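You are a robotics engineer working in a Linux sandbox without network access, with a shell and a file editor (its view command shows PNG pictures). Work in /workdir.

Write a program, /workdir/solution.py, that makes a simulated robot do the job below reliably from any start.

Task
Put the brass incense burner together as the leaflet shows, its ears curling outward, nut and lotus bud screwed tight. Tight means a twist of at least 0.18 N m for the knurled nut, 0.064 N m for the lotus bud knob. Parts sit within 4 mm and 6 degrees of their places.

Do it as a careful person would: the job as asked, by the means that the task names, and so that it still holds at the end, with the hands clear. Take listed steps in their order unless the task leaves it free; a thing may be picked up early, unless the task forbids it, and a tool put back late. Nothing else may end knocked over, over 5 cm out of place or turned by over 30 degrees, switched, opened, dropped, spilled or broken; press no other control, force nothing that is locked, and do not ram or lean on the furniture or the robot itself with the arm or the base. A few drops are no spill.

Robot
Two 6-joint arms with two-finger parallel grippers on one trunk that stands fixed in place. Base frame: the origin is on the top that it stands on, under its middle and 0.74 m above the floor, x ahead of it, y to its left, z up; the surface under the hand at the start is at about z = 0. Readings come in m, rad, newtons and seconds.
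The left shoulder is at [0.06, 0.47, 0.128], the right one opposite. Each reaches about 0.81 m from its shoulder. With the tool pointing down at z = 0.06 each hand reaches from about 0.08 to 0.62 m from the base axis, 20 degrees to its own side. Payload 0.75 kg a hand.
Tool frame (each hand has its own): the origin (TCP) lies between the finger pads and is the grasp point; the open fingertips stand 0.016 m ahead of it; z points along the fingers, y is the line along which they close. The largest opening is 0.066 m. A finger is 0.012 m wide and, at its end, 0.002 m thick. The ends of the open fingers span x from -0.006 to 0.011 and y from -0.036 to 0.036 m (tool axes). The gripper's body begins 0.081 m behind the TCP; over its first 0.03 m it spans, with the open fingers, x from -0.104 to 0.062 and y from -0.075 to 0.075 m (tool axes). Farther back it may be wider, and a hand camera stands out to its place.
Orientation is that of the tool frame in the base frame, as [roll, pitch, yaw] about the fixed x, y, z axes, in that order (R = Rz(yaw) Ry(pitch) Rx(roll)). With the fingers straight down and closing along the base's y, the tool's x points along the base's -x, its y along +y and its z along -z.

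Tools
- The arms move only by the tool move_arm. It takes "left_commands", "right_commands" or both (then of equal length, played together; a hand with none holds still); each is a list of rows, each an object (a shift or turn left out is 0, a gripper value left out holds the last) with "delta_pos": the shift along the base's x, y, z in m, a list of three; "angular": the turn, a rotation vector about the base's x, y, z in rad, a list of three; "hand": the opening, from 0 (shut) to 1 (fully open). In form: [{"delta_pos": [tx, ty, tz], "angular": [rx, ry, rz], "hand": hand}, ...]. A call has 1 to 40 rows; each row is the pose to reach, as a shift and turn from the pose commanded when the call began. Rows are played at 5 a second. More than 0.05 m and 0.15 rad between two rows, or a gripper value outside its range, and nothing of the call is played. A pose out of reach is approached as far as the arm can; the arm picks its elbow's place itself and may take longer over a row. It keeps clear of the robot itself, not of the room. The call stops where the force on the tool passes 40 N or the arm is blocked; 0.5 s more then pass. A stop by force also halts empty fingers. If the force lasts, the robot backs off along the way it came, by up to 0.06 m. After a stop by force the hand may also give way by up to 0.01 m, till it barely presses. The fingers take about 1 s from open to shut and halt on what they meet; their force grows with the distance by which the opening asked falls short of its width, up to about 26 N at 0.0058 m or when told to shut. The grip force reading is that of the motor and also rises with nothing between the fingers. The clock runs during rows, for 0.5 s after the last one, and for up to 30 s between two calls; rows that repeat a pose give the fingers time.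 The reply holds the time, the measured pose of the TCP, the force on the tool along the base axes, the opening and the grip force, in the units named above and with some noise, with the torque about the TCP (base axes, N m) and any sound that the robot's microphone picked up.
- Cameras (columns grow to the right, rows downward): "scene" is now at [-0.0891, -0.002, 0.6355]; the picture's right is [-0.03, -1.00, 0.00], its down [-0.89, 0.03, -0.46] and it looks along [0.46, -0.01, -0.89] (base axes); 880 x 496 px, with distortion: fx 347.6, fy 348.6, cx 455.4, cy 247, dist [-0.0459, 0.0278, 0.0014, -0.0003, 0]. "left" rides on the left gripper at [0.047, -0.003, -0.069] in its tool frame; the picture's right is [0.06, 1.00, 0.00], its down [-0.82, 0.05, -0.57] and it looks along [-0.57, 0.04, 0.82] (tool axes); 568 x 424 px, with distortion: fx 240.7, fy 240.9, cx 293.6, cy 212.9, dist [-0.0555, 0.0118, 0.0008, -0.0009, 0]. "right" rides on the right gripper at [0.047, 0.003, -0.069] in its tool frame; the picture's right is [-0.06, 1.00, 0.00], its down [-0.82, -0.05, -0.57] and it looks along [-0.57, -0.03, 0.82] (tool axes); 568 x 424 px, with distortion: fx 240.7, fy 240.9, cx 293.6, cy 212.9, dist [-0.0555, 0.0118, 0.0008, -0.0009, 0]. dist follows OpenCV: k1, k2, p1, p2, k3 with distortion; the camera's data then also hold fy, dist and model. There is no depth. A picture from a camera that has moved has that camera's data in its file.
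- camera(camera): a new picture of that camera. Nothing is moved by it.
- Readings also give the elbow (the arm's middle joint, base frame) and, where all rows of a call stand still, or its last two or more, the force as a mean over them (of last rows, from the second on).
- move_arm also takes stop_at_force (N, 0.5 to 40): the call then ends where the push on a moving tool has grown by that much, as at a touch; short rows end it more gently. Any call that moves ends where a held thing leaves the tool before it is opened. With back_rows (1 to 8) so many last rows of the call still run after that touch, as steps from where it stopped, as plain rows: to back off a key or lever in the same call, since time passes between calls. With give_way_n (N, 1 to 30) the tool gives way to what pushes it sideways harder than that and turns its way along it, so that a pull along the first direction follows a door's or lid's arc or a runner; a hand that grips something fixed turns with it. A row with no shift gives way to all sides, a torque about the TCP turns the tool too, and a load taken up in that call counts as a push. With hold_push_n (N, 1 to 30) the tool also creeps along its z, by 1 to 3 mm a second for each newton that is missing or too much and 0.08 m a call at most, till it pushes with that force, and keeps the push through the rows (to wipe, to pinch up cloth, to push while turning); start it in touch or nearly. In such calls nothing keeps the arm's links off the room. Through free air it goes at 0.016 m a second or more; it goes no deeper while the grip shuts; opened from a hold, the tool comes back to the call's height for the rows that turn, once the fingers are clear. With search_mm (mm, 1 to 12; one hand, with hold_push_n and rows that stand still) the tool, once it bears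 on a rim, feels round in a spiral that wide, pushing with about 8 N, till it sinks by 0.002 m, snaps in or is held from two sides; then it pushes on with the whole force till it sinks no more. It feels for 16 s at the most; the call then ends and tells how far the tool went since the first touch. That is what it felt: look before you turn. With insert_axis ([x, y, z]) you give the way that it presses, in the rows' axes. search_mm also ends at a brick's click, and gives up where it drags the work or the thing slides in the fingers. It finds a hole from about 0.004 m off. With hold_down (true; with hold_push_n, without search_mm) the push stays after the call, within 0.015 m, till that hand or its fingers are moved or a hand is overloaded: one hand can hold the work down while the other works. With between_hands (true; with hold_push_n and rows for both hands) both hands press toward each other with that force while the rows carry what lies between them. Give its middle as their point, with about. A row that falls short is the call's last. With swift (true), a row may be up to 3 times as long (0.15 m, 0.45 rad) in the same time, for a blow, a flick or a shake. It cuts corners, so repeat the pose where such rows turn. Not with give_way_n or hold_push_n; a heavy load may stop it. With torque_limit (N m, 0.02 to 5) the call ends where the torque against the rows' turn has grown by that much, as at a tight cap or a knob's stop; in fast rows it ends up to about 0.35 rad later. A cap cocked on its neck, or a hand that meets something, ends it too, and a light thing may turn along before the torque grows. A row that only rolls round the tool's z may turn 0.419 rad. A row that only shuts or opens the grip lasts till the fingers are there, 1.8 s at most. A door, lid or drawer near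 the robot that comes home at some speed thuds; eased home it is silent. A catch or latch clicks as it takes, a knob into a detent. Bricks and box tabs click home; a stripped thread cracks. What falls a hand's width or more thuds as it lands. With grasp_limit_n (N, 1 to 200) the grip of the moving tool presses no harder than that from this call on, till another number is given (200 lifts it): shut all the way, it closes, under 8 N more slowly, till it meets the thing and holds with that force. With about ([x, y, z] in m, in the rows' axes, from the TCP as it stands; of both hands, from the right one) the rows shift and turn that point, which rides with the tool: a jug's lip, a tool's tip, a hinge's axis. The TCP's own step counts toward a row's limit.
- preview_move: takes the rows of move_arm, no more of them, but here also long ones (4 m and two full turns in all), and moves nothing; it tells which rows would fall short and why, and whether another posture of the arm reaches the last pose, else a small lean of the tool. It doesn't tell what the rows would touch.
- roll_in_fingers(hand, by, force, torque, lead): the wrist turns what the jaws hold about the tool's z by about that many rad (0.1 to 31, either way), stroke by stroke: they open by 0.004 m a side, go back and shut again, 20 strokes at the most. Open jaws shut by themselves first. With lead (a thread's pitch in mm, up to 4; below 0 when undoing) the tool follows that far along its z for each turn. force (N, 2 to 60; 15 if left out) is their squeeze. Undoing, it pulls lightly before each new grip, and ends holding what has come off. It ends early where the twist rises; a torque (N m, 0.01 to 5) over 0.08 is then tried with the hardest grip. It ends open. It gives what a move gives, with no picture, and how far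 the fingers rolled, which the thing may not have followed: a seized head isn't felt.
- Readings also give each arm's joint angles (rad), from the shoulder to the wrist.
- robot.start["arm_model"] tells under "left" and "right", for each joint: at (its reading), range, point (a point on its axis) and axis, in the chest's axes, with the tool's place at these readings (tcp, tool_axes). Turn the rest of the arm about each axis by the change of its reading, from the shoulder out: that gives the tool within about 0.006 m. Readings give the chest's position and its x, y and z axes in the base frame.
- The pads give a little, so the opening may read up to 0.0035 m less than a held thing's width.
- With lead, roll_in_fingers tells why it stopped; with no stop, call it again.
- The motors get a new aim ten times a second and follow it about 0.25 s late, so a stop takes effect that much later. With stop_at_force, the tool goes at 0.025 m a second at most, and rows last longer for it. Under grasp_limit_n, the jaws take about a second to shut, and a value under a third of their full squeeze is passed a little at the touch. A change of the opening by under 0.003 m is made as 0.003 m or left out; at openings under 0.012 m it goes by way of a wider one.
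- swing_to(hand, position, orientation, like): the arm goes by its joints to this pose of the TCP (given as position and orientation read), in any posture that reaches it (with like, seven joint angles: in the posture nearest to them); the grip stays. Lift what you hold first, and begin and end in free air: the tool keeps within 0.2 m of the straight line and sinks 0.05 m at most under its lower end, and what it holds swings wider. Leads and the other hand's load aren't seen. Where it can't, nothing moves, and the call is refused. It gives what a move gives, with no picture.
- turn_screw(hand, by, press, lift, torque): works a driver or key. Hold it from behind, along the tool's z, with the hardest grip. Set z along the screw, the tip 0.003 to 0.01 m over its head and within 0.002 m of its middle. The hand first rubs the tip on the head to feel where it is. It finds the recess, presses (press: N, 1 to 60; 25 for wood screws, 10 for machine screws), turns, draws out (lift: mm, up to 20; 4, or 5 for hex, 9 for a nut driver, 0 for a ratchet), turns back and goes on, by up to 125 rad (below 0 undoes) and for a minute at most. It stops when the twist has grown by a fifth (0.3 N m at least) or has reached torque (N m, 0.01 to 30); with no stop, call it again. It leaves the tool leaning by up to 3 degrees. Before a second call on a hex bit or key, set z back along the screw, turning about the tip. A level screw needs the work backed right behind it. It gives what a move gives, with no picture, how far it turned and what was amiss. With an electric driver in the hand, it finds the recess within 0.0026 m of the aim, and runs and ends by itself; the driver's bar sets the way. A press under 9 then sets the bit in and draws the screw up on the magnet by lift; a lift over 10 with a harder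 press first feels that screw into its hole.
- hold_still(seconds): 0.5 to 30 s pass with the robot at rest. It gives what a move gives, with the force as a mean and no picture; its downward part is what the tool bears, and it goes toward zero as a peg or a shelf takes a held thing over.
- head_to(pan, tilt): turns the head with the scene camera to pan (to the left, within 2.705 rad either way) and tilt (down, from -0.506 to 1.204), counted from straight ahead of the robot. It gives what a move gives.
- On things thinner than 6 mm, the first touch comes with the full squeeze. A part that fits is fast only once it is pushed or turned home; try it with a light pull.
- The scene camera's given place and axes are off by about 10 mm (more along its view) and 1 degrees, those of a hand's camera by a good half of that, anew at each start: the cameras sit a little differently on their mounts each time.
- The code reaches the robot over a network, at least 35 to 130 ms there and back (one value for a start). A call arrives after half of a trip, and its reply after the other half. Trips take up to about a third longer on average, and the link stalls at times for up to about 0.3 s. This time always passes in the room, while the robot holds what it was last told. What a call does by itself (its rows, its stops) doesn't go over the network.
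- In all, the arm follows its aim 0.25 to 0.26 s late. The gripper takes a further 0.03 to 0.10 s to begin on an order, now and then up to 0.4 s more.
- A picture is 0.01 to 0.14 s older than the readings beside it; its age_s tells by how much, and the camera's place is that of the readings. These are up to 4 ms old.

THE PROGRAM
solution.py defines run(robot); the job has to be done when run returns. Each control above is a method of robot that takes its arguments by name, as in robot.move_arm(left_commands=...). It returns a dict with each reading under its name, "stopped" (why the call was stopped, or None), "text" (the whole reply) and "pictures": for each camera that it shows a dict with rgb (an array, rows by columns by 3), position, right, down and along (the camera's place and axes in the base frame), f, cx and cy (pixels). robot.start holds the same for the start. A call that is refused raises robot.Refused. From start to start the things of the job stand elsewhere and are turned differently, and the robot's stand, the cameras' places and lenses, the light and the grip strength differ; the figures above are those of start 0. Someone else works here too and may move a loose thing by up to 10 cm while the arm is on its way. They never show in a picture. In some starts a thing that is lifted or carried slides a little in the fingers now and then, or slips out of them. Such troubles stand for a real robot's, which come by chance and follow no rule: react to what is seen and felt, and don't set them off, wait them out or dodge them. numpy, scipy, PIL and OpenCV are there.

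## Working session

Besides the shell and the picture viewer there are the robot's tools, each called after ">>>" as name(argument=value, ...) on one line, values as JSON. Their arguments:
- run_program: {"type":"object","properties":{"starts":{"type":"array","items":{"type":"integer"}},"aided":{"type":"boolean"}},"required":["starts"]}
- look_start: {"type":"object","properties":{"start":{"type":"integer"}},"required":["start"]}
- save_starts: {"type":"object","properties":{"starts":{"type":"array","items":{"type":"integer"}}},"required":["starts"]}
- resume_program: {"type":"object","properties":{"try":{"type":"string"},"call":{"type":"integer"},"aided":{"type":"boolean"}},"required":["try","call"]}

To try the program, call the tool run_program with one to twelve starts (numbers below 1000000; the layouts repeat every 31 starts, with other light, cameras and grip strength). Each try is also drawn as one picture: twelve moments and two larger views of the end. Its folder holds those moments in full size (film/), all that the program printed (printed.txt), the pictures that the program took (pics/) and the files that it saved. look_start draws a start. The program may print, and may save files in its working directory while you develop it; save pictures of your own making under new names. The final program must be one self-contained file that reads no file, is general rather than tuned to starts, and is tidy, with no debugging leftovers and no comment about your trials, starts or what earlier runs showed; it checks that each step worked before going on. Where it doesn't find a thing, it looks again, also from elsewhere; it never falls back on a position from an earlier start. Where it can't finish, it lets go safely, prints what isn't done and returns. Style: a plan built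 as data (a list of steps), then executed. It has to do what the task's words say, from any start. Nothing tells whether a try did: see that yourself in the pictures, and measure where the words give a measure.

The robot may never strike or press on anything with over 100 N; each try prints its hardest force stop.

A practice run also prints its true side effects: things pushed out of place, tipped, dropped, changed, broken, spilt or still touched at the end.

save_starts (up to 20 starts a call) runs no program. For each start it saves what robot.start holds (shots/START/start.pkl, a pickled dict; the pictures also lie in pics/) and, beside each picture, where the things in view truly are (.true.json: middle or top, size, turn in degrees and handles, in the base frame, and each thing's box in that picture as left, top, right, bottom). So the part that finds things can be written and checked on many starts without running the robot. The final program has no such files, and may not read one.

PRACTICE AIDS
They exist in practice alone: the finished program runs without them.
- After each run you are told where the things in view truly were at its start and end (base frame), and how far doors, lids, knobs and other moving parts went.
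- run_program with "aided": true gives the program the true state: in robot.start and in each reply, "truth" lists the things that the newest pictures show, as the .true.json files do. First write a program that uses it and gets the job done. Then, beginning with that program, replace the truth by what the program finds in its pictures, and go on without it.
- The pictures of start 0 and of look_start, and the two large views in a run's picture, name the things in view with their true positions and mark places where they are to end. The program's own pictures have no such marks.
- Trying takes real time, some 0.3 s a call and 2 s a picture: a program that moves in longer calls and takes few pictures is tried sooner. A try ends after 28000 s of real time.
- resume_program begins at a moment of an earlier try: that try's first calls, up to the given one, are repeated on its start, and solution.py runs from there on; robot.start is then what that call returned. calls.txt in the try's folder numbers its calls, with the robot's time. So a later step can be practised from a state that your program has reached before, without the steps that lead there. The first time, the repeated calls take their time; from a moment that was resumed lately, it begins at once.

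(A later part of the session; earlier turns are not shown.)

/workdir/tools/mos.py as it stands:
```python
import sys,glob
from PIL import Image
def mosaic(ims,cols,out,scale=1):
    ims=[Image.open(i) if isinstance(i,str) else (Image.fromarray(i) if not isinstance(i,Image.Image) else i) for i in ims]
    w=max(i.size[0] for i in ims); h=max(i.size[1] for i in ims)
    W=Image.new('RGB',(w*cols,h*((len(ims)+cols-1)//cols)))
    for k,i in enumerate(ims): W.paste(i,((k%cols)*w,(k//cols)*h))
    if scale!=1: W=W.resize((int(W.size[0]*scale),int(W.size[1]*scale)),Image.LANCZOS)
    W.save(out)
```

```bash
cd /workdir; cat src/a_head.py src/b_shapes.py src/c_parts.py
```

```text
"""Assembles the brass incense burner: finds the parts, fits them by sight and touch, screws them tight."""
from functools import cached_property

import cv2
import numpy as np
from scipy.spatial import ConvexHull

MM = 1e-3
UP = np.array([0.0, 0.0, 1.0])


class Trouble(Exception):
    """A step did not come out as it should."""


# ---------------------------------------------------------------- geometry

def unit(a):
    return a / (np.linalg.norm(a, axis=-1, keepdims=True) + 1e-12)


def ramp(x, low, high):
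    return np.clip((x - low) / (high - low), 0, 1)


def wrap(angle):
    return (angle + np.pi) % (2 * np.pi) - np.pi


def turn(vector):
    return cv2.Rodrigues(np.asarray(vector, float))[0]


def turn_vector(rotation):
    return cv2.Rodrigues(np.ascontiguousarray(rotation))[0].ravel()


def about(axis, angle):
    """Rotation matrices about a coordinate axis (0, 1 or 2) for any array of angles."""
    angle = np.asarray(angle, float)
    i, j = (axis + 1) % 3, (axis + 2) % 3
    out = np.zeros(angle.shape + (3, 3))
    out[..., axis, axis] = 1
    out[..., i, i] = out[..., j, j] = np.cos(angle)
    out[..., j, i] = np.sin(angle)
    out[..., i, j] = -np.sin(angle)
    return out


def pose(position=(0, 0, 0), rotation=np.eye(3)):
    position, rotation = np.asarray(position, float), np.asarray(rotation, float)
    out = np.zeros(np.broadcast_shapes(position.shape[:-1], rotation.shape[:-2]) + (4, 4))
    out[..., :3, :3], out[..., :3, 3], out[..., 3, 3] = rotation, position, 1
    return out


def inverse(frame):
    return np.linalg.inv(frame)


def place(frame, points):
    """Points given in a frame, expressed in that frame's parent."""
    points = np.asarray(points, float)
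    if points.ndim == 1:
        return frame[..., :3, :3] @ points + frame[..., :3, 3]
    return points @ np.swapaxes(frame[..., :3, :3], -1, -2) + frame[..., None, :3, 3]


def shifted(frame, shift):
    return pose(frame[..., :3, 3] + shift, frame[..., :3, :3])


def turned(frame, vector, centre):
    rotation = turn(vector)
    return pose(centre - rotation @ centre, rotation) @ frame


def turn_between(a, b):
    """The shortest turn that takes direction a to direction b."""
    axis = np.cross(a, b)
    return unit(axis) * np.arctan2(np.linalg.norm(axis), a @ b)


def heading(frame):
    return np.arctan2(frame[..., 1, 0], frame[..., 0, 0])


# ---------------------------------------------------------------- shapes

class Lathe:
    """A turned solid: a closed outline of (radius, height) in mm, and which of its corners show as creases."""

    def __init__(self, outline, creases=()):
        self.outline = np.array(outline, float) * MM
        self.creases = creases
        ring = about(2, np.arange(24) * np.pi / 12)[:, :, 0]
        rings = np.array([ring * r + UP * z for r, z in self.outline])
        self.corners = rings.reshape(-1, 3)
        self.hulls = np.concatenate([rings[:-1], rings[1:]], 1)

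    def edges(self, eye, step):
        """Points and tangents of the outlines and creases that face the eye."""
        start, run = self.outline[:-1], np.diff(self.outline, axis=0)
        length = np.linalg.norm(run, axis=1)
        normal = np.c_[run[:, 1], -run[:, 0]] / length[:, None]
        facing = normal[:, 0] * np.hypot(eye[0], eye[1])
        limit = normal[:, 0] * start[:, 0] + normal[:, 1] * (start[:, 1] - eye[2])
        rows = []
        for i, (r, z) in enumerate(start):
            if abs(limit[i]) < facing[i]:
                count = max(round(length[i] / step), 1)
                along = start[i] + (np.arange(count)[:, None] + 0.5) / count * run[i]
                for angle in np.arccos(limit[i] / facing[i]) * np.array([1, -1]):
                    rows.append(np.c_[along, np.tile([angle, *run[i] / length[i], 0], (count, 1))])
            if r > 0.5 * MM:
                angle = np.linspace(0, 2 * np.pi, max(int(2 * np.pi * r / step), 16), endpoint=False)
                before, after = (facing[j] * np.cos(angle) > limit[j] for j in (i - 1, i))
                angle = angle[(before != after) | (before & (i in self.creases))]
                rows.append(np.outer(angle, [0, 0, 1, 0, 0, 0]) + [r, z, 0, 0, 0, 1])
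        r, z, angle, out, up, around = np.concatenate(rows).T
        c, s = np.cos(angle + np.arctan2(eye[1], eye[0])), np.sin(angle + np.arctan2(eye[1], eye[0]))
        return np.c_[r * c, r * s, z], np.c_[out * c - around * s, out * s + around * c, up]

    def last_hit(self, points, rays):
        """How far along each ray the solid is last met; minus infinity for a miss."""
        start, run = self.outline[:-1], np.diff(self.outline, axis=0)
        rise = np.where(abs(run[:, 1]) < 1e-6, 1e-6, run[:, 1])
        height = points[:, 2:] - start[:, 1]
        radius, growth = start[:, 0] + run[:, 0] / rise * height, run[:, 0] / rise * rays[:, 2:]
        a = (rays[:, :2] ** 2).sum(1)[:, None] - growth ** 2 + 1e-12
        b = (points[:, :2] * rays[:, :2]).sum(1)[:, None] - radius * growth
        gap = b * b - a * ((points[:, :2] ** 2).sum(1)[:, None] - radius ** 2)
        far = (np.multiply.outer([1, -1], np.sqrt(np.maximum(gap, 0))) - b) / a
        share = (height + far * rays[:, 2:]) / rise
        return np.where((gap > 0) & (share >= 0) & (share <= 1), far, -np.inf).max((0, 2))


class Block:
    """A convex solid, given by its corners in mm."""

    def __init__(self, corners):
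        self.corners = np.array(corners, float) * MM
        self.hulls = self.corners[None]
        hull = ConvexHull(self.corners)
        self.planes = hull.equations
        self.sides = [(*np.delete(hull.simplices[f], k), f, g) for f in range(len(hull.simplices))
                      for k, g in enumerate(hull.neighbors[f])
                      if f < g and self.planes[f, :3] @ self.planes[g, :3] < 0.9999]

    def edges(self, eye, step):
        facing = self.planes @ np.r_[eye, 1] > 0
        points, tangents = [], []
        for a, b, f, g in self.sides:
            if facing[f] != facing[g] or facing[f] and self.planes[f, :3] @ self.planes[g, :3] < 0.5:
                run = self.corners[b] - self.corners[a]
                count = max(round(np.linalg.norm(run) / step), 1)
                points.append(self.corners[a] + (np.arange(count)[:, None] + 0.5) / count * run)
                tangents.append(np.tile(unit(run), (count, 1)))
        return np.concatenate(points), np.concatenate(tangents)

    def last_hit(self, points, rays):
        slope = rays @ self.planes[:, :3].T + 1e-12
        far = -(points @ self.planes[:, :3].T + self.planes[:, 3]) / slope
        enter, leave = np.where(slope < 0, far, -np.inf).max(1), np.where(slope > 0, far, np.inf).min(1)
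        return np.where(enter < leave, leave, -np.inf)


def slab(outline, thickness, y=0):
    """A convex outline in x and z, drawn out along y."""
    return Block([(x, y + side * thickness / 2, z) for x, z in outline for side in (-1, 1)])


def box(x0, x1, width, z0, z1, y=0):
    return slab([(x0, z0), (x1, z0), (x1, z1), (x0, z1)], width, y)


class Shape:
    """Solids that move together, each with its pose in the shape's frame."""

    def __init__(self, *solids):
        self.solids = [s if isinstance(s, tuple) else (s, np.eye(4)) for s in solids]

    def __add__(self, other):
        return Shape(*self.solids, *other.solids)

    def at(self, frame):
        return Shape(*[(solid, frame @ own) for solid, own in self.solids])

    @cached_property
    def corners(self):
        return np.concatenate([place(own, solid.corners) for solid, own in self.solids])

    @cached_property
    def middle(self):
        return (self.corners.min(0) + self.corners.max(0)) / 2

    @cached_property
    def hulls(self):
        """Sets of points whose convex hulls together cover the shape."""
        return [hull for solid, own in self.solids for hull in place(own, solid.hulls)]

    def last_hit(self, points, rays):
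        far = np.full(len(points), -np.inf)
        for solid, own in self.solids:
            far = np.maximum(far, solid.last_hit((points - own[:3, 3]) @ own[:3, :3], rays @ own[:3, :3]))
        return far

    def edges(self, eye, step, others=None):
        """The edges seen from the eye: points, tangents, and whether only the room lies beyond each."""
        points, tangents = [], []
        for solid, own in self.solids:
            p, t = solid.edges(place(inverse(own), eye), step)
            points.append(place(own, p))
            tangents.append(t @ own[:3, :3].T)
        points, tangents = np.concatenate(points), np.concatenate(tangents)
        everything = self + others if others else self
        seen = everything.last_hit(points, unit(eye - points)) < 1.5 * MM
        points, tangents = points[seen], tangents[seen]
        rays = unit(eye - points)
        aside = unit(np.cross(rays, tangents)) * 1.2 * MM
        left, right = (np.isfinite(everything.last_hit(points + side * aside, rays)) for side in (1, -1))
        return points, np.where((left & ~right)[:, None], -tangents, tangents), left != right


# ---------------------------------------------------------------- the burner's parts

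HALF_TURN = pose(rotation=about(2, np.pi))
SOCKET_RADIUS, SOCKET_TOP = 70.4, 39.6

FOOT = Shape(Lathe([(0, 0), (66, 0), (66, 8.5), (31, 22), (4, 22), (4, 78), (3.2, 80), (0, 80)], (2, 3, 4, 6)))
STEM = Shape(Lathe([(6.7, 0), (18.3, 0), (25.2, 14), (25.2, 22), (18.3, 36), (6.7, 36), (6.7, 0)], (0, 1, 4, 5)))
SOCKET = Shape(box(60.9, 63.6, 16.8, 15.7, SOCKET_TOP), box(77.2, 79.9, 16.8, 15.7, SOCKET_TOP),
               box(60.9, 79.9, 2.7, 15.7, SOCKET_TOP, 7.05), box(60.9, 79.9, 2.7, 15.7, SOCKET_TOP, -7.05),
               box(50, 60.9, 11, 25, 34.4))
BOWL = Shape(Lathe([(4.5, 0), (20, 0), (34.7, 4), (49.3, 12), (54.1, 20), (56, 26.4), (53, 37), (49.3, 44), (48.4, 48),
                    (50, 49), (50, 56), (46.2, 56), (46.2, 30), (40, 16), (24, 3), (4.5, 3), (4.5, 0)],
                   (9, 10, 11, 15))) + SOCKET + SOCKET.at(HALF_TURN)
NUT = Shape(Lathe([(4.5, 10), (4.5, 0), (9.7, 0), (9.7, 18.8), (13.3, 18.8), (13.3, 39), (0, 39)], (1, 2, 3, 4, 5)))
EAR = Shape(box(-5, 5, 7.6, 0, 22.4), slab([(-6.5, 22.4), (6.5, 22.4), (10.1, 49.7), (-3.1, 49.7)], 7.6),
            slab([(-3.1, 49.7), (10.1, 49.7), (18.9, 65.6), (13.7, 80), (1.2, 66.8)], 7.6),
            slab([(23.2 + 10.8 * np.cos(a), 74.4 + 10.8 * np.sin(a)) for a in np.arange(20) * np.pi / 10], 10))
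NECK = Shape(Lathe([(24.6, 6.4), (41, 6.4), (41, 0), (44, 0), (44, 6.4), (54, 6.4), (54, 10.5), (28.5, 10.5),
                    (28.5, 28), (25.9, 28), (24.6, 25.6), (24.6, 6.4)], range(10)))
CUP = Shape(Lathe([(0, 0), (20.4, 0), (22.9, 3.7), (22.9, 22), (27.5, 22), (27.5, 36), (25.4, 36), (25.4, 31), (0, 31)],
                  (4, 5, 6)))
LID = Shape(Lathe([(0, 0), (36, 0), (36, 3), (32.7, 6), (32.7, 33.8), (22.5, 43.4), (11, 47.7), (11, 61.6), (3, 61.6),
                   (3, 71), (1.5, 73), (0, 73)], (6, 7, 8)))
BUD = Shape(Lathe([(3.3, 8), (3.3, 0), (9.2, 0), (9.2, 5.6), (13.5, 15), (12.5, 25.5), (5.1, 35), (0, 42)], (1, 2)))
HOLDER = Shape(box(15.1, 35.3, 18.4, 8, 28.2))
STAND = Shape(box(-60, 60, 60, 0, 8)) + HOLDER + HOLDER.at(HALF_TURN)
IN_STAND = [side @ pose([25.2 * MM, 0, 8 * MM]) for side in (np.eye(4), HALF_TURN)]
LEAFLET_WIDTH = 0.42

ARM_BASES = {"left": pose([0.06, 0.47, 0]), "right": pose([0.06, -0.47, 0])}
PLATE = Block([(111.7 * np.cos(a), 111.7 * np.sin(a), z) for a in np.radians(np.arange(22.5, 360, 45)) for z in (0, 7)])
TURRET = Shape(Lathe([(0, 0), (72, 0), (72, 130), (0, 130)]), box(-200, 0, 112, 0, 50))
MAST_FOOT = Lathe([(0, 0), (47, 0), (47, 60), (0, 60)])
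MAST = Shape(MAST_FOOT, box(-170, -110, 62, 300, 301))
LANDMARKS = Shape(MAST_FOOT, *[(PLATE, base) for base in ARM_BASES.values()])


def lying(radius, middle):
    """A turned part on its side, its base toward +x."""
    return pose([middle * MM, 0, radius * MM], about(1, -np.pi / 2))
```

```bash
cd /workdir; cat src/d_vision.py src/e_survey.py
```

```text
# ---------------------------------------------------------------- pictures

CLOTH = np.array([90, 115, 82], np.float32)


def camera_pose(picture):
    u, _, v = np.linalg.svd(np.array([picture["right"], picture["down"], picture["along"]]).T)
    return pose(picture["position"], u @ v)


class View:
    """A picture, the place it was taken from, and the maps that fitting needs."""

    def __init__(self, picture, frame=None, stuff="brass"):
        self.rgb = picture["rgb"]
        self.image = cv2.GaussianBlur(self.rgb.astype(np.float32), (0, 0), 0.6)
        self.size = np.array(self.rgb.shape[1::-1])
        self.focal = np.array([picture["f"], picture["fy"]])
        self.centre = np.array([picture["cx"], picture["cy"]])
        self.distortion = np.array(picture["dist"])
        self.frame = camera_pose(picture) if frame is None else frame
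        self.open = np.pad(np.ones(self.size[::-1] - 6, np.float32), 3)
        self.stuff = stuff

    @property
    def eye(self):
        return self.frame[:3, 3]

    @cached_property
    def green(self):
        r, g, b = self.image.transpose(2, 0, 1)
        return (g > 1.1 * r) & (g > 1.1 * b) & (g > 25)

    @cached_property
    def cloth(self):
        return np.median(self.image[self.green], 0) if self.green.sum() > 500 else CLOTH

    @cached_property
    def warmth(self):
        r, g, b = (self.image * (CLOTH / CLOTH[1] * self.cloth[1] / self.cloth)).transpose(2, 0, 1)
        return (r - b) / (r + g + b + 30)

    @cached_property
    def material(self):
        """How much each pixel looks like what is sought: brass and wood, or the robot's own grey."""
        r, g, _ = self.image.transpose(2, 0, 1)
        if self.stuff == "robot":
            grey = ramp(r / (g + 1) * self.cloth[1] / self.cloth[0], 1.1, 1.25)
            return np.maximum(grey, ramp(g / self.cloth[1], 0.6, 0.4)) * ramp(self.warmth, 0.22, 0.14)
        return np.maximum(ramp(self.warmth, 0.12, 0.3), ramp(r, 170, 210) * ramp(r - g, -15, -3))

    @cached_property
    def edge_maps(self):
        """Evidence for an outline facing each of 16 ways, then for an inner edge lying each of 8 ways."""
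        level = cv2.dilate(self.image, np.ones((3, 3))) + 25
        gx, gy = (cv2.Sobel(self.image, cv2.CV_32F, a, 1 - a, scale=0.25) / level for a in (1, 0))
        xx, yy, xy = (gx * gx).sum(2), (gy * gy).sum(2), (gx * gy).sum(2)
        ways = np.c_[np.cos(np.arange(16) * np.pi / 8), np.sin(np.arange(16) * np.pi / 8)].astype(np.float32)
        steep = [np.sqrt(np.maximum(c * c * xx + s * s * yy + 2 * c * s * xy, 0)) for c, s in ways[:8]]
        steep = [ramp(steep[k] - steep[k - 4], 0.01, 0.15) for k in range(8)]
        ahead = [cv2.warpAffine(self.material, np.float32([[1, 0, -2 * c], [0, 1, -2 * s]]), tuple(self.size),
                                borderMode=cv2.BORDER_REPLICATE) for c, s in ways]
        maps = [steep[k % 8] * ahead[k - 8] * (1 - 0.7 * ahead[k]) for k in range(16)]
        maps += [0.7 * steep[k] * np.minimum(ahead[k], ahead[k + 8]) for k in range(8)]
        return np.stack([cv2.GaussianBlur(m, (0, 0), 1.2) * self.open for m in maps])

    def pixels(self, points):
        local = (np.asarray(points) - self.eye) @ self.frame[:3, :3]
        x, y = np.moveaxis(local[..., :2] / np.maximum(local[..., 2:], MM), -1, 0)
        rr = np.minimum(x * x + y * y, 3.0)
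        k1, k2, p1, p2, _ = self.distortion
        gain = 1 + rr * (k1 + k2 * rr)
        bent = [x * gain + 2 * p1 * x * y + p2 * (rr + 2 * x * x), y * gain + p1 * (rr + 2 * y * y) + 2 * p2 * x * y]
        return np.stack(bent, -1) * self.focal + self.centre

    def rays(self, pixels):
        lens = np.array([[self.focal[0], 0, self.centre[0]], [0, self.focal[1], self.centre[1]], [0, 0, 1]])
        flat = cv2.undistortPoints(np.array(pixels, float).reshape(-1, 1, 2), lens, self.distortion)[:, 0]
        return np.c_[flat, np.ones(len(flat))] @ self.frame[:3, :3].T

    def on_level(self, pixels, height):
        rays = self.rays(pixels)
        return self.eye + rays * (height - self.eye[2]) / np.minimum(rays[:, 2:], -1e-3)

    def sample(self, image, pixels):
        pixels = pixels.astype(np.float32)
        return cv2.remap(image, pixels[..., 0], pixels[..., 1], cv2.INTER_LINEAR, borderMode=cv2.BORDER_REPLICATE)

    def is_open(self, pixels):
        x, y = np.moveaxis(np.clip(np.round(pixels), 0, self.size - 1).astype(int), -1, 0)
        return self.open[y, x]

    def hide(self, points, margin=3):
        """Leaves out of all fits what lies behind the convex hull of these points."""
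        hull = cv2.convexHull(np.round(self.pixels(points)).astype(np.int32))
        cv2.fillConvexPoly(self.open, hull, 0)
        cv2.polylines(self.open, [hull], True, 0, 2 * margin)

    def normals(self, points, tangents):
        pixels = self.pixels(points)
        along = unit(self.pixels(points + 0.1 * MM * tangents) - pixels)
        return pixels, np.c_[along[:, 1], -along[:, 0]]

    def nearest_edges(self, pixels, normals, outer, reach):
        """For each expected edge point: how far along its normal the edge is found, and how surely."""
        steps = np.arange(-reach - 2.5, reach + 2.51, 0.5)
        lines = pixels[:, None] + steps[:, None] * normals[:, None]
        aside = np.c_[-normals[:, 1], normals[:, 0]][:, None]
        colour = sum(self.sample(self.image, lines + k * aside) for k in (-1, 0, 1)) / 3
        material = self.sample(self.material, lines)
        inner, beyond = material[:, 1:-9], material[:, 9:-1]
        level = np.maximum(colour[:, 5:-3], colour[:, 3:-5]).mean(1, keepdims=True) + 25
        steep = np.linalg.norm((colour[:, 5:-3] - colour[:, 3:-5]) / level, axis=2)
        before, here, after, steps = steep[:, :-2], steep[:, 1:-1], steep[:, 2:], steps[5:-5]
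        sure = np.where(outer[:, None], inner * (1 - 0.7 * beyond), np.minimum(inner, beyond))
        sure = sure * (here >= after) * (here > before) * ramp(here, 0.015, 0.09)
        merit = sure * (1 + np.minimum(here, 0.3)) * np.exp(-0.5 * (steps / (0.6 * reach)) ** 2)
        best = np.arange(len(pixels)), merit.argmax(1)
        fraction = (before[best] - after[best]) / np.minimum(before[best] - 2 * here[best] + after[best], -1e-9)
        return steps[best[1]] + 0.25 * np.clip(fraction, -1, 1), sure[best]


# ---------------------------------------------------------------- fitting shapes to edges

def spread(shift, rotation):
    """A covariance from standard deviations: shift in mm, rotation in degrees, one or three of each."""
    return np.diag(np.r_[np.broadcast_to(shift, 3) * MM, np.radians(np.broadcast_to(rotation, 3))] ** 2)


class Fit:
    """Finds the pose of a shape in a view, near an expected pose with a covariance about the shape's middle."""

    def __init__(self, view, shape, expected, covariance, others=None):
        self.view, self.shape, self.expected, self.others = view, shape, expected, others
        self.belief = np.linalg.inv(covariance)
        self.spread = np.linalg.cholesky(covariance)
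        self.frame, self.covariance, self.quality, self.merit, self.count = expected, covariance, 0.0, -np.inf, 0

    def edges(self, frame):
        back = inverse(frame)
        eye = place(back, self.view.eye)
        step = max(np.linalg.norm(eye - self.shape.middle) * 3.5 / self.view.focal[0], MM)
        return self.shape.edges(eye, step, self.others and self.others.at(back))

    def departure(self, frame):
        middle = self.shape.middle
        return np.r_[place(frame, middle) - place(self.expected, middle),
                     turn_vector(frame[:3, :3] @ self.expected[:3, :3].T)]

    def moved(self, frame, change):
        return shifted(turned(frame, change[3:], place(frame, self.shape.middle)), change[:3])

    def measure(self, frame, edges, reach):
        """The edge offsets in pixels, their weights, and how they change with the pose."""
        points, tangents = place(frame, edges[0]), edges[1] @ frame[:3, :3].T
        pixels, normals = self.view.normals(points, tangents)
        offset, weight = self.view.nearest_edges(pixels, normals, edges[2], reach)
        shown = self.view.is_open(pixels)
        weight = weight * shown / (1 + (offset / max(0.3 * reach, 0.5)) ** 2)
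        slope = ((self.view.pixels(points + 1e-5 * np.eye(3)[:, None]) - pixels) * normals).sum(2).T / 1e-5
        return offset, weight, np.c_[slope, np.cross(points - place(frame, self.shape.middle), slope)], shown.sum()

    def settle(self, frame, edges, reaches):
        """Slides the shape onto the nearest edges, and keeps the outcome if it is the best so far."""
        if len(edges[0]) < 8:
            return
        for reach in reaches:
            offset, weight, slope, count = self.measure(frame, edges, reach)
            trust = weight * min(1, 60 / max(count, 1)) * (4 / reach) ** 2
            if reach > 4:
                trust = trust * np.where(edges[2], 3 * weight, 0.1)
            normal = slope.T @ (slope * trust[:, None]) + self.belief
            pull = slope.T @ (trust * offset) - self.belief @ self.departure(frame)
            frame = self.moved(frame, np.linalg.solve(normal, pull))
        away = self.departure(frame)
        quality = weight.sum() / (count + 10)
        merit = quality - 0.004 * away @ self.belief @ away
        if merit > self.merit:
            self.frame, self.quality, self.merit, self.count = frame, quality, merit, count
            self.covariance = np.linalg.inv(normal)

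    def scan(self, frame, pixels):
        """Scores shifts of the outline over the picture and returns the best as (score, pose)."""
        points, tangents, outer = self.edges(frame)
        if len(points) < 8:
            return []
        some = np.linspace(0, len(points) - 1, min(len(points), 160)).astype(int)
        at, normals = self.view.normals(place(frame, points[some]), tangents[some] @ frame[:3, :3].T)
        way = np.round(np.arctan2(normals[:, 1], normals[:, 0]) / (np.pi / 8)).astype(int)
        way = np.where(outer[some], way % 16, 16 + way % 8)[:, None, None]
        grid = np.arange(-pixels, pixels + 1, 2)
        x, y = (np.clip(np.round(at[:, k:k + 1]).astype(int) + grid, 0, self.view.size[k] - 1) for k in (0, 1))
        x, y = x[:, None, :], y[:, :, None]
        score = self.view.edge_maps[way, y, x].sum(0) / (0.7 * self.view.open[y, x].sum(0) + 0.3 * len(some))
        peaks = np.argwhere(score >= cv2.dilate(score, np.ones((5, 5))))
        peaks = peaks[np.argsort(-score[tuple(peaks.T)])[:3]]
        middle = place(frame, self.shape.middle)
        depth = (middle - self.view.eye) @ self.view.frame[:3, 2]
        targets = self.view.eye + depth * self.view.rays(self.view.pixels(middle) + grid[peaks[:, ::-1]])
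        return [(score[j, i], shifted(frame, target - middle)) for (j, i), target in zip(peaks, targets)]

    def run(self, shakes=12, turns=(0,)):
        """Searches as widely as the covariance asks, also from these extra turns about the upright."""
        middle = place(self.expected, self.shape.middle)
        sight = middle - self.view.eye
        distance = np.linalg.norm(sight)
        width = 2.5 * np.linalg.norm(self.spread[:3], 2) / distance
        depth = min(1.5 * np.linalg.norm(unit(sight) @ self.spread[:3]) / distance, 0.2)
        pixels = int(min(width * self.view.focal[0], 80))
        starts = [(0, self.expected)]
        if pixels > 6:
            starts += sorted((found for angle in turns for scale in np.arange(-int(depth / 0.05), int(depth / 0.05) + 1)
                              for found in self.scan(self.moved(self.expected, np.r_[sight * 0.05 * scale, angle * UP]),
                                                     pixels)), key=lambda found: -found[0])[:5]
        for _, frame in starts:
            self.settle(frame, self.edges(frame), (10, 7, 5, 4, 3, 2, 2))
        dice = np.random.default_rng(0)
        for k in range(shakes):
            if k % 4 == 0:
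                edges = self.edges(self.frame)
            change = self.spread @ dice.normal(size=6)
            change[:3] *= min(1, 0.02 / width)
            change[:3] += sight * dice.normal() * min(depth / 2, 0.02)
            change[3:] = np.clip(change[3:], -0.06, 0.06)
            self.settle(self.moved(self.frame, change), edges, (7, 5, 4, 3, 2, 2)[k % 2 * 2:])
        self.merit = -np.inf
        self.settle(self.frame, self.edges(self.frame), (2, 2, 2))
        return self


# ---------------------------------------------------------------- finding things on the table

def largest_pieces(mask, least):
    count, labels, stats, _ = cv2.connectedComponentsWithStats(mask.astype(np.uint8))
    return [labels == k for k in 1 + np.argsort(-stats[1:, cv2.CC_STAT_AREA]) if stats[k, cv2.CC_STAT_AREA] >= least]


def pixels_of(mask):
    return np.argwhere(mask)[:, ::-1]


def hull_mask(mask):
    return cv2.fillConvexPoly(np.zeros(mask.shape, np.uint8), cv2.convexHull(pixels_of(mask).astype(np.int32)), 1) > 0


def grown(mask, pixels):
    disc = cv2.getStructuringElement(cv2.MORPH_ELLIPSE, (2 * abs(pixels) + 1,) * 2)
    return (cv2.dilate if pixels > 0 else cv2.erode)(mask.astype(np.uint8), disc) > 0


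def outlines_of(mask):
    return cv2.findContours(mask.astype(np.uint8), cv2.RETR_EXTERNAL, cv2.CHAIN_APPROX_NONE)[0]


class Survey:
    """What one picture shows on the table: the leaflet, and the patches that may be parts."""

    def __init__(self, view):
        self.view = view
        view.hide(MAST.corners, 2)
        cloth = largest_pieces(grown(view.green, -2), 0.02 * view.green.size)
        table = hull_mask(np.any(cloth, 0)) if cloth else np.zeros_like(view.green)
        r, g, _ = view.image.transpose(2, 0, 1)
        pale = (g > view.cloth[1]) & (r > 1.22 * g * view.cloth[0] / view.cloth[1]) & (view.warmth < 0.16) & (view.open > 0)
        pale |= (r > 245) & (view.open > 0)
        paper = [piece for piece in map(hull_mask, largest_pieces(grown(grown(pale, 2), -3), 300))
                 if (piece & grown(table, -6)).sum() > 300 and 0.02 < (view.warmth[piece] > 0.16).mean() < 0.4
                 and np.ptp(view.on_level(pixels_of(piece), 0), axis=0).max() > 0.17]
        paper = hull_mask(np.any(paper, 0)) if paper else np.zeros_like(table)
        self.leaflet = self.front_edge(paper) if paper.any() else None
        things = ((view.warmth > 0.16) | pale) & grown(table, 6) & ~grown(paper, 3) & (view.open > 0)
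        self.mask = np.zeros(things.shape, np.uint8)
        self.patches = []
        for outline in outlines_of(grown(grown(things, 1), -1)):
            patch = cv2.drawContours(np.zeros_like(self.mask), [outline], 0, 1, -1) > 0
            where = view.on_level(pixels_of(patch).mean(0), 0.02)[0]
            area = patch.sum() * (np.linalg.norm(where - view.eye) / view.focal[0]) ** 2
            if 2e-4 < area < 0.06 and grown(table, -3)[patch].mean() > 0.5 and not self.on_leaflet(where):
                self.mask[patch] = 1
                self.patches.append((where, np.array(cv2.boundingRect(outline))))

    def front_edge(self, paper):
        """The leaflet's lower front edge: its middle, the way back from it, and its half length at the most."""
        ground = self.view.on_level(outlines_of(paper)[0][:, 0], 0)[:, :2]
        backs = about(2, np.radians(np.arange(360)))[:, :2, 0]
        depth = ground @ backs.T
        on_edge = depth < depth.min(0) + 8 * MM
        best = np.argmax(on_edge.sum(0) * (backs @ unit(min(ground, key=np.linalg.norm)) > 0.6))
        back = backs[best]
        across = np.array([-back[1], back[0]])
        along = ground[on_edge[:, best]] @ across
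        middle = back * depth[:, best].min() + across * (along.min() + along.max()) / 2
        return middle, back, max(LEAFLET_WIDTH - np.ptp(along) / 2, LEAFLET_WIDTH / 2)

    def on_leaflet(self, point):
        if self.leaflet is None:
            return False
        middle, back, half = self.leaflet
        away = point[:2] - middle
        return away @ back > 0 and abs(away @ [-back[1], back[0]]) < half + 0.5 * away @ back

    def silhouette(self, shape, frame):
        """The shape's image as a small mask, and that mask's corner in the picture."""
        hulls = [self.view.pixels(place(frame, hull)) for hull in shape.hulls]
        corner = np.floor(np.concatenate(hulls).min(0)).astype(int) - 6
        size = np.minimum(np.concatenate(hulls).max(0).astype(int) + 7 - corner, 600)
        mask = np.zeros(size[::-1], np.uint8)
        for hull in hulls:
            cv2.fillConvexPoly(mask, cv2.convexHull(np.round(4 * (hull - corner)).astype(np.int32)), 255, cv2.LINE_AA, 2)
        return mask > 200, corner

    def match(self, shape, frame, patch):
        """Slides the shape's silhouette over a patch: how well it can cover it (1 at best), and in which pose."""
        inside, corner = self.silhouette(shape, frame)
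        if not 0.1 * patch[2:].prod() < inside.size or inside.sum() > 3 * patch[2:].prod():
            return 0, frame
        ring = grown(inside, max(2, min(int(np.sqrt(inside.sum()) / 10), 5))) & ~inside
        kernel = (inside / inside.sum() - 0.5 * ring / ring.sum()).astype(np.float32)
        size = np.array(inside.shape[::-1])
        low = patch[:2] + np.minimum(patch[2:] - size, 0) - 8
        span = np.maximum(patch[2:], size) - np.minimum(patch[2:] - size, 0) + 16
        area = cv2.warpAffine(self.mask, np.float32([[1, 0, -low[0]], [0, 1, -low[1]]]), tuple(span))
        _, score, _, at = cv2.minMaxLoc(cv2.matchTemplate(area.astype(np.float32), kernel, cv2.TM_CCORR))
        middle = place(frame, shape.middle)
        moved = self.view.on_level(self.view.pixels(middle) + low + at - corner, middle[2])[0]
        return score, shifted(frame, moved - middle)

    def candidates(self, shape, rest, yaws, near=None, within=np.inf):
        """The best (score, pose) of a shape on each patch."""
        found = []
        for where, patch in self.patches:
            if near is None or np.linalg.norm((where - near)[:2]) < within:
                frames = pose([*where[:2], 0], about(2, yaws)) @ rest
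                score, frame = max((self.match(shape, frame, patch) for frame in frames), key=lambda m: m[0])
                if score > 0.4:
                    found.append(self.match(shape, frame, patch))
        return found

    def explain(self, shape, frame):
        """Takes the shape's pixels out of the patches."""
        inside, corner = self.silhouette(shape, frame)
        x, y = np.clip(pixels_of(grown(inside, 1)) + corner, 0, self.view.size - 1).T
        self.mask[y, x] = 0
```

```bash
cd /workdir; cat src/f_arm.py; cat tools/lib.py tools/devrig.py; cat /tmp/t1.py
```

```text
# ---------------------------------------------------------------- the arms

UPPER_ARM, FOREARM, HAND, ELBOW_OFFSET = 0.30588, 0.2999, 0.1997, 0.196
JOINT_LOW = np.array([-3.0, -1.7, 0.42, -2.7, 0.25, -2.95])
JOINT_HIGH = np.array([3.0, 1.2, 2.92, 2.7, 2.1, 2.95])
JOINT_SAG = np.array([0, 23, 10, 0, 0, 0]) * 1e-3
JOINT_PLAY = np.array([4, 20, 10, 5, 5, 5]) * 1e-3
FULL_OPENING = 0.066


def between(a, b, shares):
    """Poses on the straight way from a to b."""
    vector = turn_vector(b[:3, :3] @ a[:3, :3].T)
    return np.array([pose(a[:3, 3] + share * (b - a)[:3, 3], turn(share * vector) @ a[:3, :3]) for share in shares])


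def gap(a, b):
    """The distance and the angle between two poses."""
    return np.linalg.norm((a - b)[:3, 3]), np.linalg.norm(turn_vector(a[:3, :3] @ b[:3, :3].T))


class Arm:
    """One arm: its kinematics, and moves that allow for the friction and sag of its soft joints."""

    def __init__(self, robot, side):
        self.robot, self.side = robot, side
        self.shoulder = place(ARM_BASES[side], [0, 0, 0.128])
        self.sag, self.play, self.way = JOINT_SAG.copy(), JOINT_PLAY.copy(), np.zeros(6)
        self.errors = np.zeros(15)
        self.read(robot.start)
        self.command = self.forward(self.reading - self.sag)
        self.learnt = self.reading, np.zeros(6)

    def links(self, q):
        """The frames at the six joints, and the tool's."""
        frame, out = pose(self.shoulder), []
        upper = UPPER_ARM * about(1, ELBOW_OFFSET)[:, 2]
        for k, (axis, length) in enumerate([(2, 0 * UP), (1, 0 * UP), (1, upper), (2, FOREARM * UP), (1, 0 * UP), (2, HAND * UP)]):
            frame = frame @ pose(length, about(axis, q[..., k]))
            out.append(frame)
        return out

    def forward(self, q):
        return self.links(q)[-1]

    def backward(self, frames):
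        """Joint angles for tool poses, with the elbow up and the wrist bent down."""
        wrist = place(frames, [0, 0, -HAND]) - self.shoulder
        cosine = ((wrist ** 2).sum(-1) - UPPER_ARM ** 2 - FOREARM ** 2) / (2 * UPPER_ARM * FOREARM)
        bend = np.arccos(np.clip(cosine, -1, 1))
        waist = np.arctan2(wrist[..., 1], wrist[..., 0])
        lean = (np.arctan2(np.hypot(wrist[..., 0], wrist[..., 1]), wrist[..., 2])
                - np.arctan2(FOREARM * np.sin(bend), UPPER_ARM + FOREARM * np.cos(bend)))
        rest = np.swapaxes(about(2, waist) @ about(1, lean + bend), -1, -2) @ frames[..., :3, :3]
        return np.stack([waist, lean - ELBOW_OFFSET, bend + ELBOW_OFFSET, np.arctan2(rest[..., 1, 2], rest[..., 0, 2]),
                         np.arccos(np.clip(rest[..., 2, 2], -1, 1)), np.arctan2(rest[..., 2, 1], -rest[..., 2, 0])], -1)

    def error_terms(self, q):
        """How the true joint angles depart from the read ones: by fixed offsets, by flexing, and by a local rest."""
        links = self.links(q)
        flex = np.zeros((6, 3))
        for k, joint in enumerate((1, 2, 4)):
            flex[joint, k] = np.cross(place(links[5], [0, 0, -0.1]) - links[joint][:3, 3], -UP) @ links[joint][:3, 1]
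        return np.c_[np.eye(6), flex / [0.5, 0.3, 0.1], np.eye(6)]

    def error_slope(self, point):
        """How the errors shift a point that rides with the tool, and turn it."""
        axes = [(frame[:3, axis], frame[:3, 3]) for frame, axis in zip(self.links(self.posture), (2, 1, 1, 2, 1, 2))]
        return np.array([np.r_[np.cross(axis, point - at), axis] for axis, at in axes]).T @ self.error_terms(self.reading)

    @property
    def posture(self):
        return self.reading + self.error_terms(self.reading) @ self.errors

    @property
    def tool(self):
        return self.forward(self.posture)

    def read(self, reply):
        roll, pitch, yaw = reply[self.side + "_orientation"]
        self.read_tool = pose(reply[self.side + "_position"], about(2, yaw) @ about(1, pitch) @ about(0, roll))
        self.reading = self.backward(self.read_tool)
        self.width = reply[self.side + "_gripper_width"]
        self.reply = reply

    def send(self, frames, opening=None, **options):
        """Plays commanded poses as rows. Tells whether all of them ran."""
        for first in range(0, len(frames), 40):
            rows = [{"delta_pos": (frame - self.command)[:3, 3].tolist(),
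                     "angular": turn_vector(frame[:3, :3] @ self.command[:3, :3].T).tolist(),
                     **({} if opening is None else {"hand": float(np.clip(opening / FULL_OPENING, 0, 1))})}
                    for frame in frames[first:first + 40]]
            self.read(self.robot.move_arm(**{self.side + "_commands": rows}, **options))
            self.command = frames[first + len(rows) - 1]
            if self.reply["stopped"] or "out of reach" in self.reply["text"]:
                self.command = self.read_tool
                return False
        return True

    def follow(self, postures, opening=None, free=True):
        """Goes through true postures, each joint commanded as far past its goal as its friction holds it back."""
        last, commands, moved = self.reading, [self.backward(self.command)], np.zeros(6, bool)
        for posture in postures:
            goal = posture - self.error_terms(posture) @ self.errors
            moving = abs(goal - last) > 0.1 * JOINT_PLAY.min()
            self.way = np.where(moving, np.sign(goal - last), self.way)
            last, moved = np.where(moving, goal, last), moved | moving
            commands.append(np.where(moving, goal - self.sag + self.way * self.play, commands[-1]))
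        frames = []
        for a, b in zip(commands, commands[1:]):
            distance, angle = gap(self.forward(a), self.forward(b))
            frames += list(self.forward(np.linspace(a, b, int(max(distance / 0.04, angle / 0.125)) + 2)[1:]))
        if not self.send(frames + frames[-1:], opening):
            return False
        if free:
            self.learn_friction(moved * (self.reading - last), moved * self.way)
        return True

    def learn_friction(self, miss, way):
        where, before = self.learnt
        turned_back = (way * before < 0) & (abs(self.reading - where)[:3].max() < 0.25)
        play = np.clip(self.play - turned_back * way * miss / 2, 0.3 * JOINT_PLAY, 2.5 * JOINT_PLAY)
        self.sag += miss + way * (play - self.play)
        self.play, self.learnt = play, (self.reading, np.where(way != 0, way, before))

    def line(self, goal, step=0.02, opening=None, free=True):
        """Moves the tool straight to a pose, by rows of this length."""
        distance, angle = gap(self.tool, goal)
        count = int(max(distance / step, angle / 0.1)) + 1
        postures = self.backward(between(self.tool, goal, np.arange(1, count + 1) / count))
        if ((postures < JOINT_LOW - 0.12) | (postures > JOINT_HIGH + 0.08)).any():
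            raise Trouble(f"the {self.side} arm does not reach there")
        return self.follow(postures, opening, free)

    def settle(self, goal, within=0.7 * MM, step=0.02):
        """Moves to a pose in free air and corrects until the tool is there."""
        for _ in range(5):
            if not self.line(goal, step):
                return False
            distance, angle = gap(self.tool, goal)
            if distance < within and angle < 10 * within:
                break
        return True

    def open_to(self, opening, **options):
        return self.send([self.command] * 2, opening, **options)

import glob,pickle,sys,json,time
sys.path.insert(0,'/workdir/tools')
for f in sorted(glob.glob('/workdir/src/[a-y]_*.py')): exec(compile(open(f).read(),f,'exec'))
from mos import mosaic
from scipy.spatial.transform import Rotation as Rot
np.set_printoptions(precision=2,suppress=True,linewidth=200)
def tcp_of(r,h): return pose(r[h+'_position'],Rot.from_euler('xyz',r[h+'_orientation']).as_matrix())
def true_pose(o):
    n=o['name'].split()[-1]; c=np.array(o['centre']); H=o['size'][2]; R=about(2,np.radians(o['yaw']))
    if o['tilt']>80 and n in('nut','knob'): R=R@about(1,-np.pi/2)
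    return pose(c-R[:,2]*H/2,R)
def draw(v,uvs,zoom=3,pad=14,box=None,text=None,flip=True,gamma=.8):
    A=np.concatenate(uvs)
    x0,y0=np.clip(A.min(0)-pad,0,v.size-20).astype(int); x1,y1=np.clip(A.max(0)+pad,[x0+20,y0+20],v.size).astype(int)
    if box: x0,y0,x1,y1=box
    if zoom>20: zoom=zoom/max(x1-x0,y1-y0)
    im=cv2.resize((255*(v.rgb[y0:y1,x0:x1]/255.)**gamma).astype(np.uint8),None,fx=zoom,fy=zoom,interpolation=cv2.INTER_CUBIC)
    for uv,col in zip(uvs,[(0,255,255),(255,0,255),(255,255,255),(255,0,0),(0,0,255)]*9):
        for u in uv:
            if abs(u).max()<3000: cv2.circle(im,tuple((((u-[x0,y0]+.5)*zoom-.5)*16).round().astype(int).tolist()),16,col,-1,cv2.LINE_AA,4)
    if flip: im=im[::-1,::-1].copy()
    if text: cv2.putText(im,text,(2,12),0,.42,(255,255,255))
    return im
def dots(f):
    X,T,o=f.edges(f.frame); uv=f.view.pixels(place(f.frame,X)); k=f.view.is_open(uv)>0
    return [uv[o&k],uv[~o&k]] if k.any() else [uv]
def finger_hulls(w):
    P=np.array([(8.7,-.3,16.5),(-.8,-.85,15.2),(-17,3.55,-30),(17,18,-25),(22,28,-50),(-25,6,-55),(-25,30,-55)])*MM+[0,w/2,0]
    return [P*[1,s,1] for s in(1,-1)]
def load(run):
    D=pickle.load(open(glob.glob(f'/workdir/runs/{run}*/log.pkl')[0],'rb'))
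    return D
def pic_of(r,c=None):
    p=r['pictures'][c or list(r['pictures'])[0]]
    return p if p.get('rgb') is not None else dict(p,rgb=cv2.imdecode(p['png'],1))

# ---- dev only
import pickle as _pk, time as _time, traceback as _tb
np.set_printoptions(precision=2, suppress=True, linewidth=220)
class Recorder:
    def __init__(s, robot):
        s._r = robot; s.start = robot.start; s.Refused = robot.Refused; s.log = [('start', None, robot.start)]; s.truth = {}; s.notes = []
        s._note(robot.start)
    def _note(s, r):
        seen = {}
        for o in r.get('truth', []):
            n = o['name'].split()[-1]; k = seen.get(n, 0); seen[n] = k + 1; s.truth[n + ('2' if k else '')] = o
    def __getattr__(s, name):
        f = getattr(s._r, name)
        def call(**k):
            r = f(**k); s._note(r)
            q = dict(r)
            if q.get('pictures'): q['pictures'] = {c: dict(p, rgb=None, png=cv2.imencode('.png', p['rgb'], [cv2.IMWRITE_PNG_COMPRESSION, 1])[1]) for c, p in q['pictures'].items()}
            s.log.append((name, k, q)); return r
        return call
    def save(s): _pk.dump(dict(log=s.log, notes=s.notes), open('log.pkl', 'wb'))
def tool_at(p, yaw, pitch=0): return pose(p, about(2, yaw) @ about(1, np.pi - pitch))
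def run(robot):
    R=Recorder(robot); rng=np.random.default_rng(0)
    try:
      for side,s in(('left',1),('right',-1)):
        a=Arm(R,side); a.reading0=a.reading
        for base in([.25,s*.25,.2],[.3,s*.06,.17]):
            G=tool_at(base,-s*1.0); out=[]
            for k in range(9):
                G=shifted(G,[0,0,0] if k==0 else rng.normal(0,[.02,.02,.004] if k%3==1 else [.002,.002,.0003]))
                e=[]
                for i in range(4):
                    a.line(G); d,an=gap(a.tool,G); e.append(d*1e3)
                    if d<.0006: break
                out.append('/'.join('%.1f'%x for x in e))
            print(side,' '.join(out),'sag',a.sag*1e3,'play',a.play*1e3)
            e=[]
            for k in range(5):
                G=shifted(G,[0,0,-.005]); a.line(G,.002,free=False); e.append((a.tool-G)[:3,3]*1e3)
            print('   down',*e)
        a.line(tool_at([.28,s*.42,.24],0))
    finally: R.save()
```

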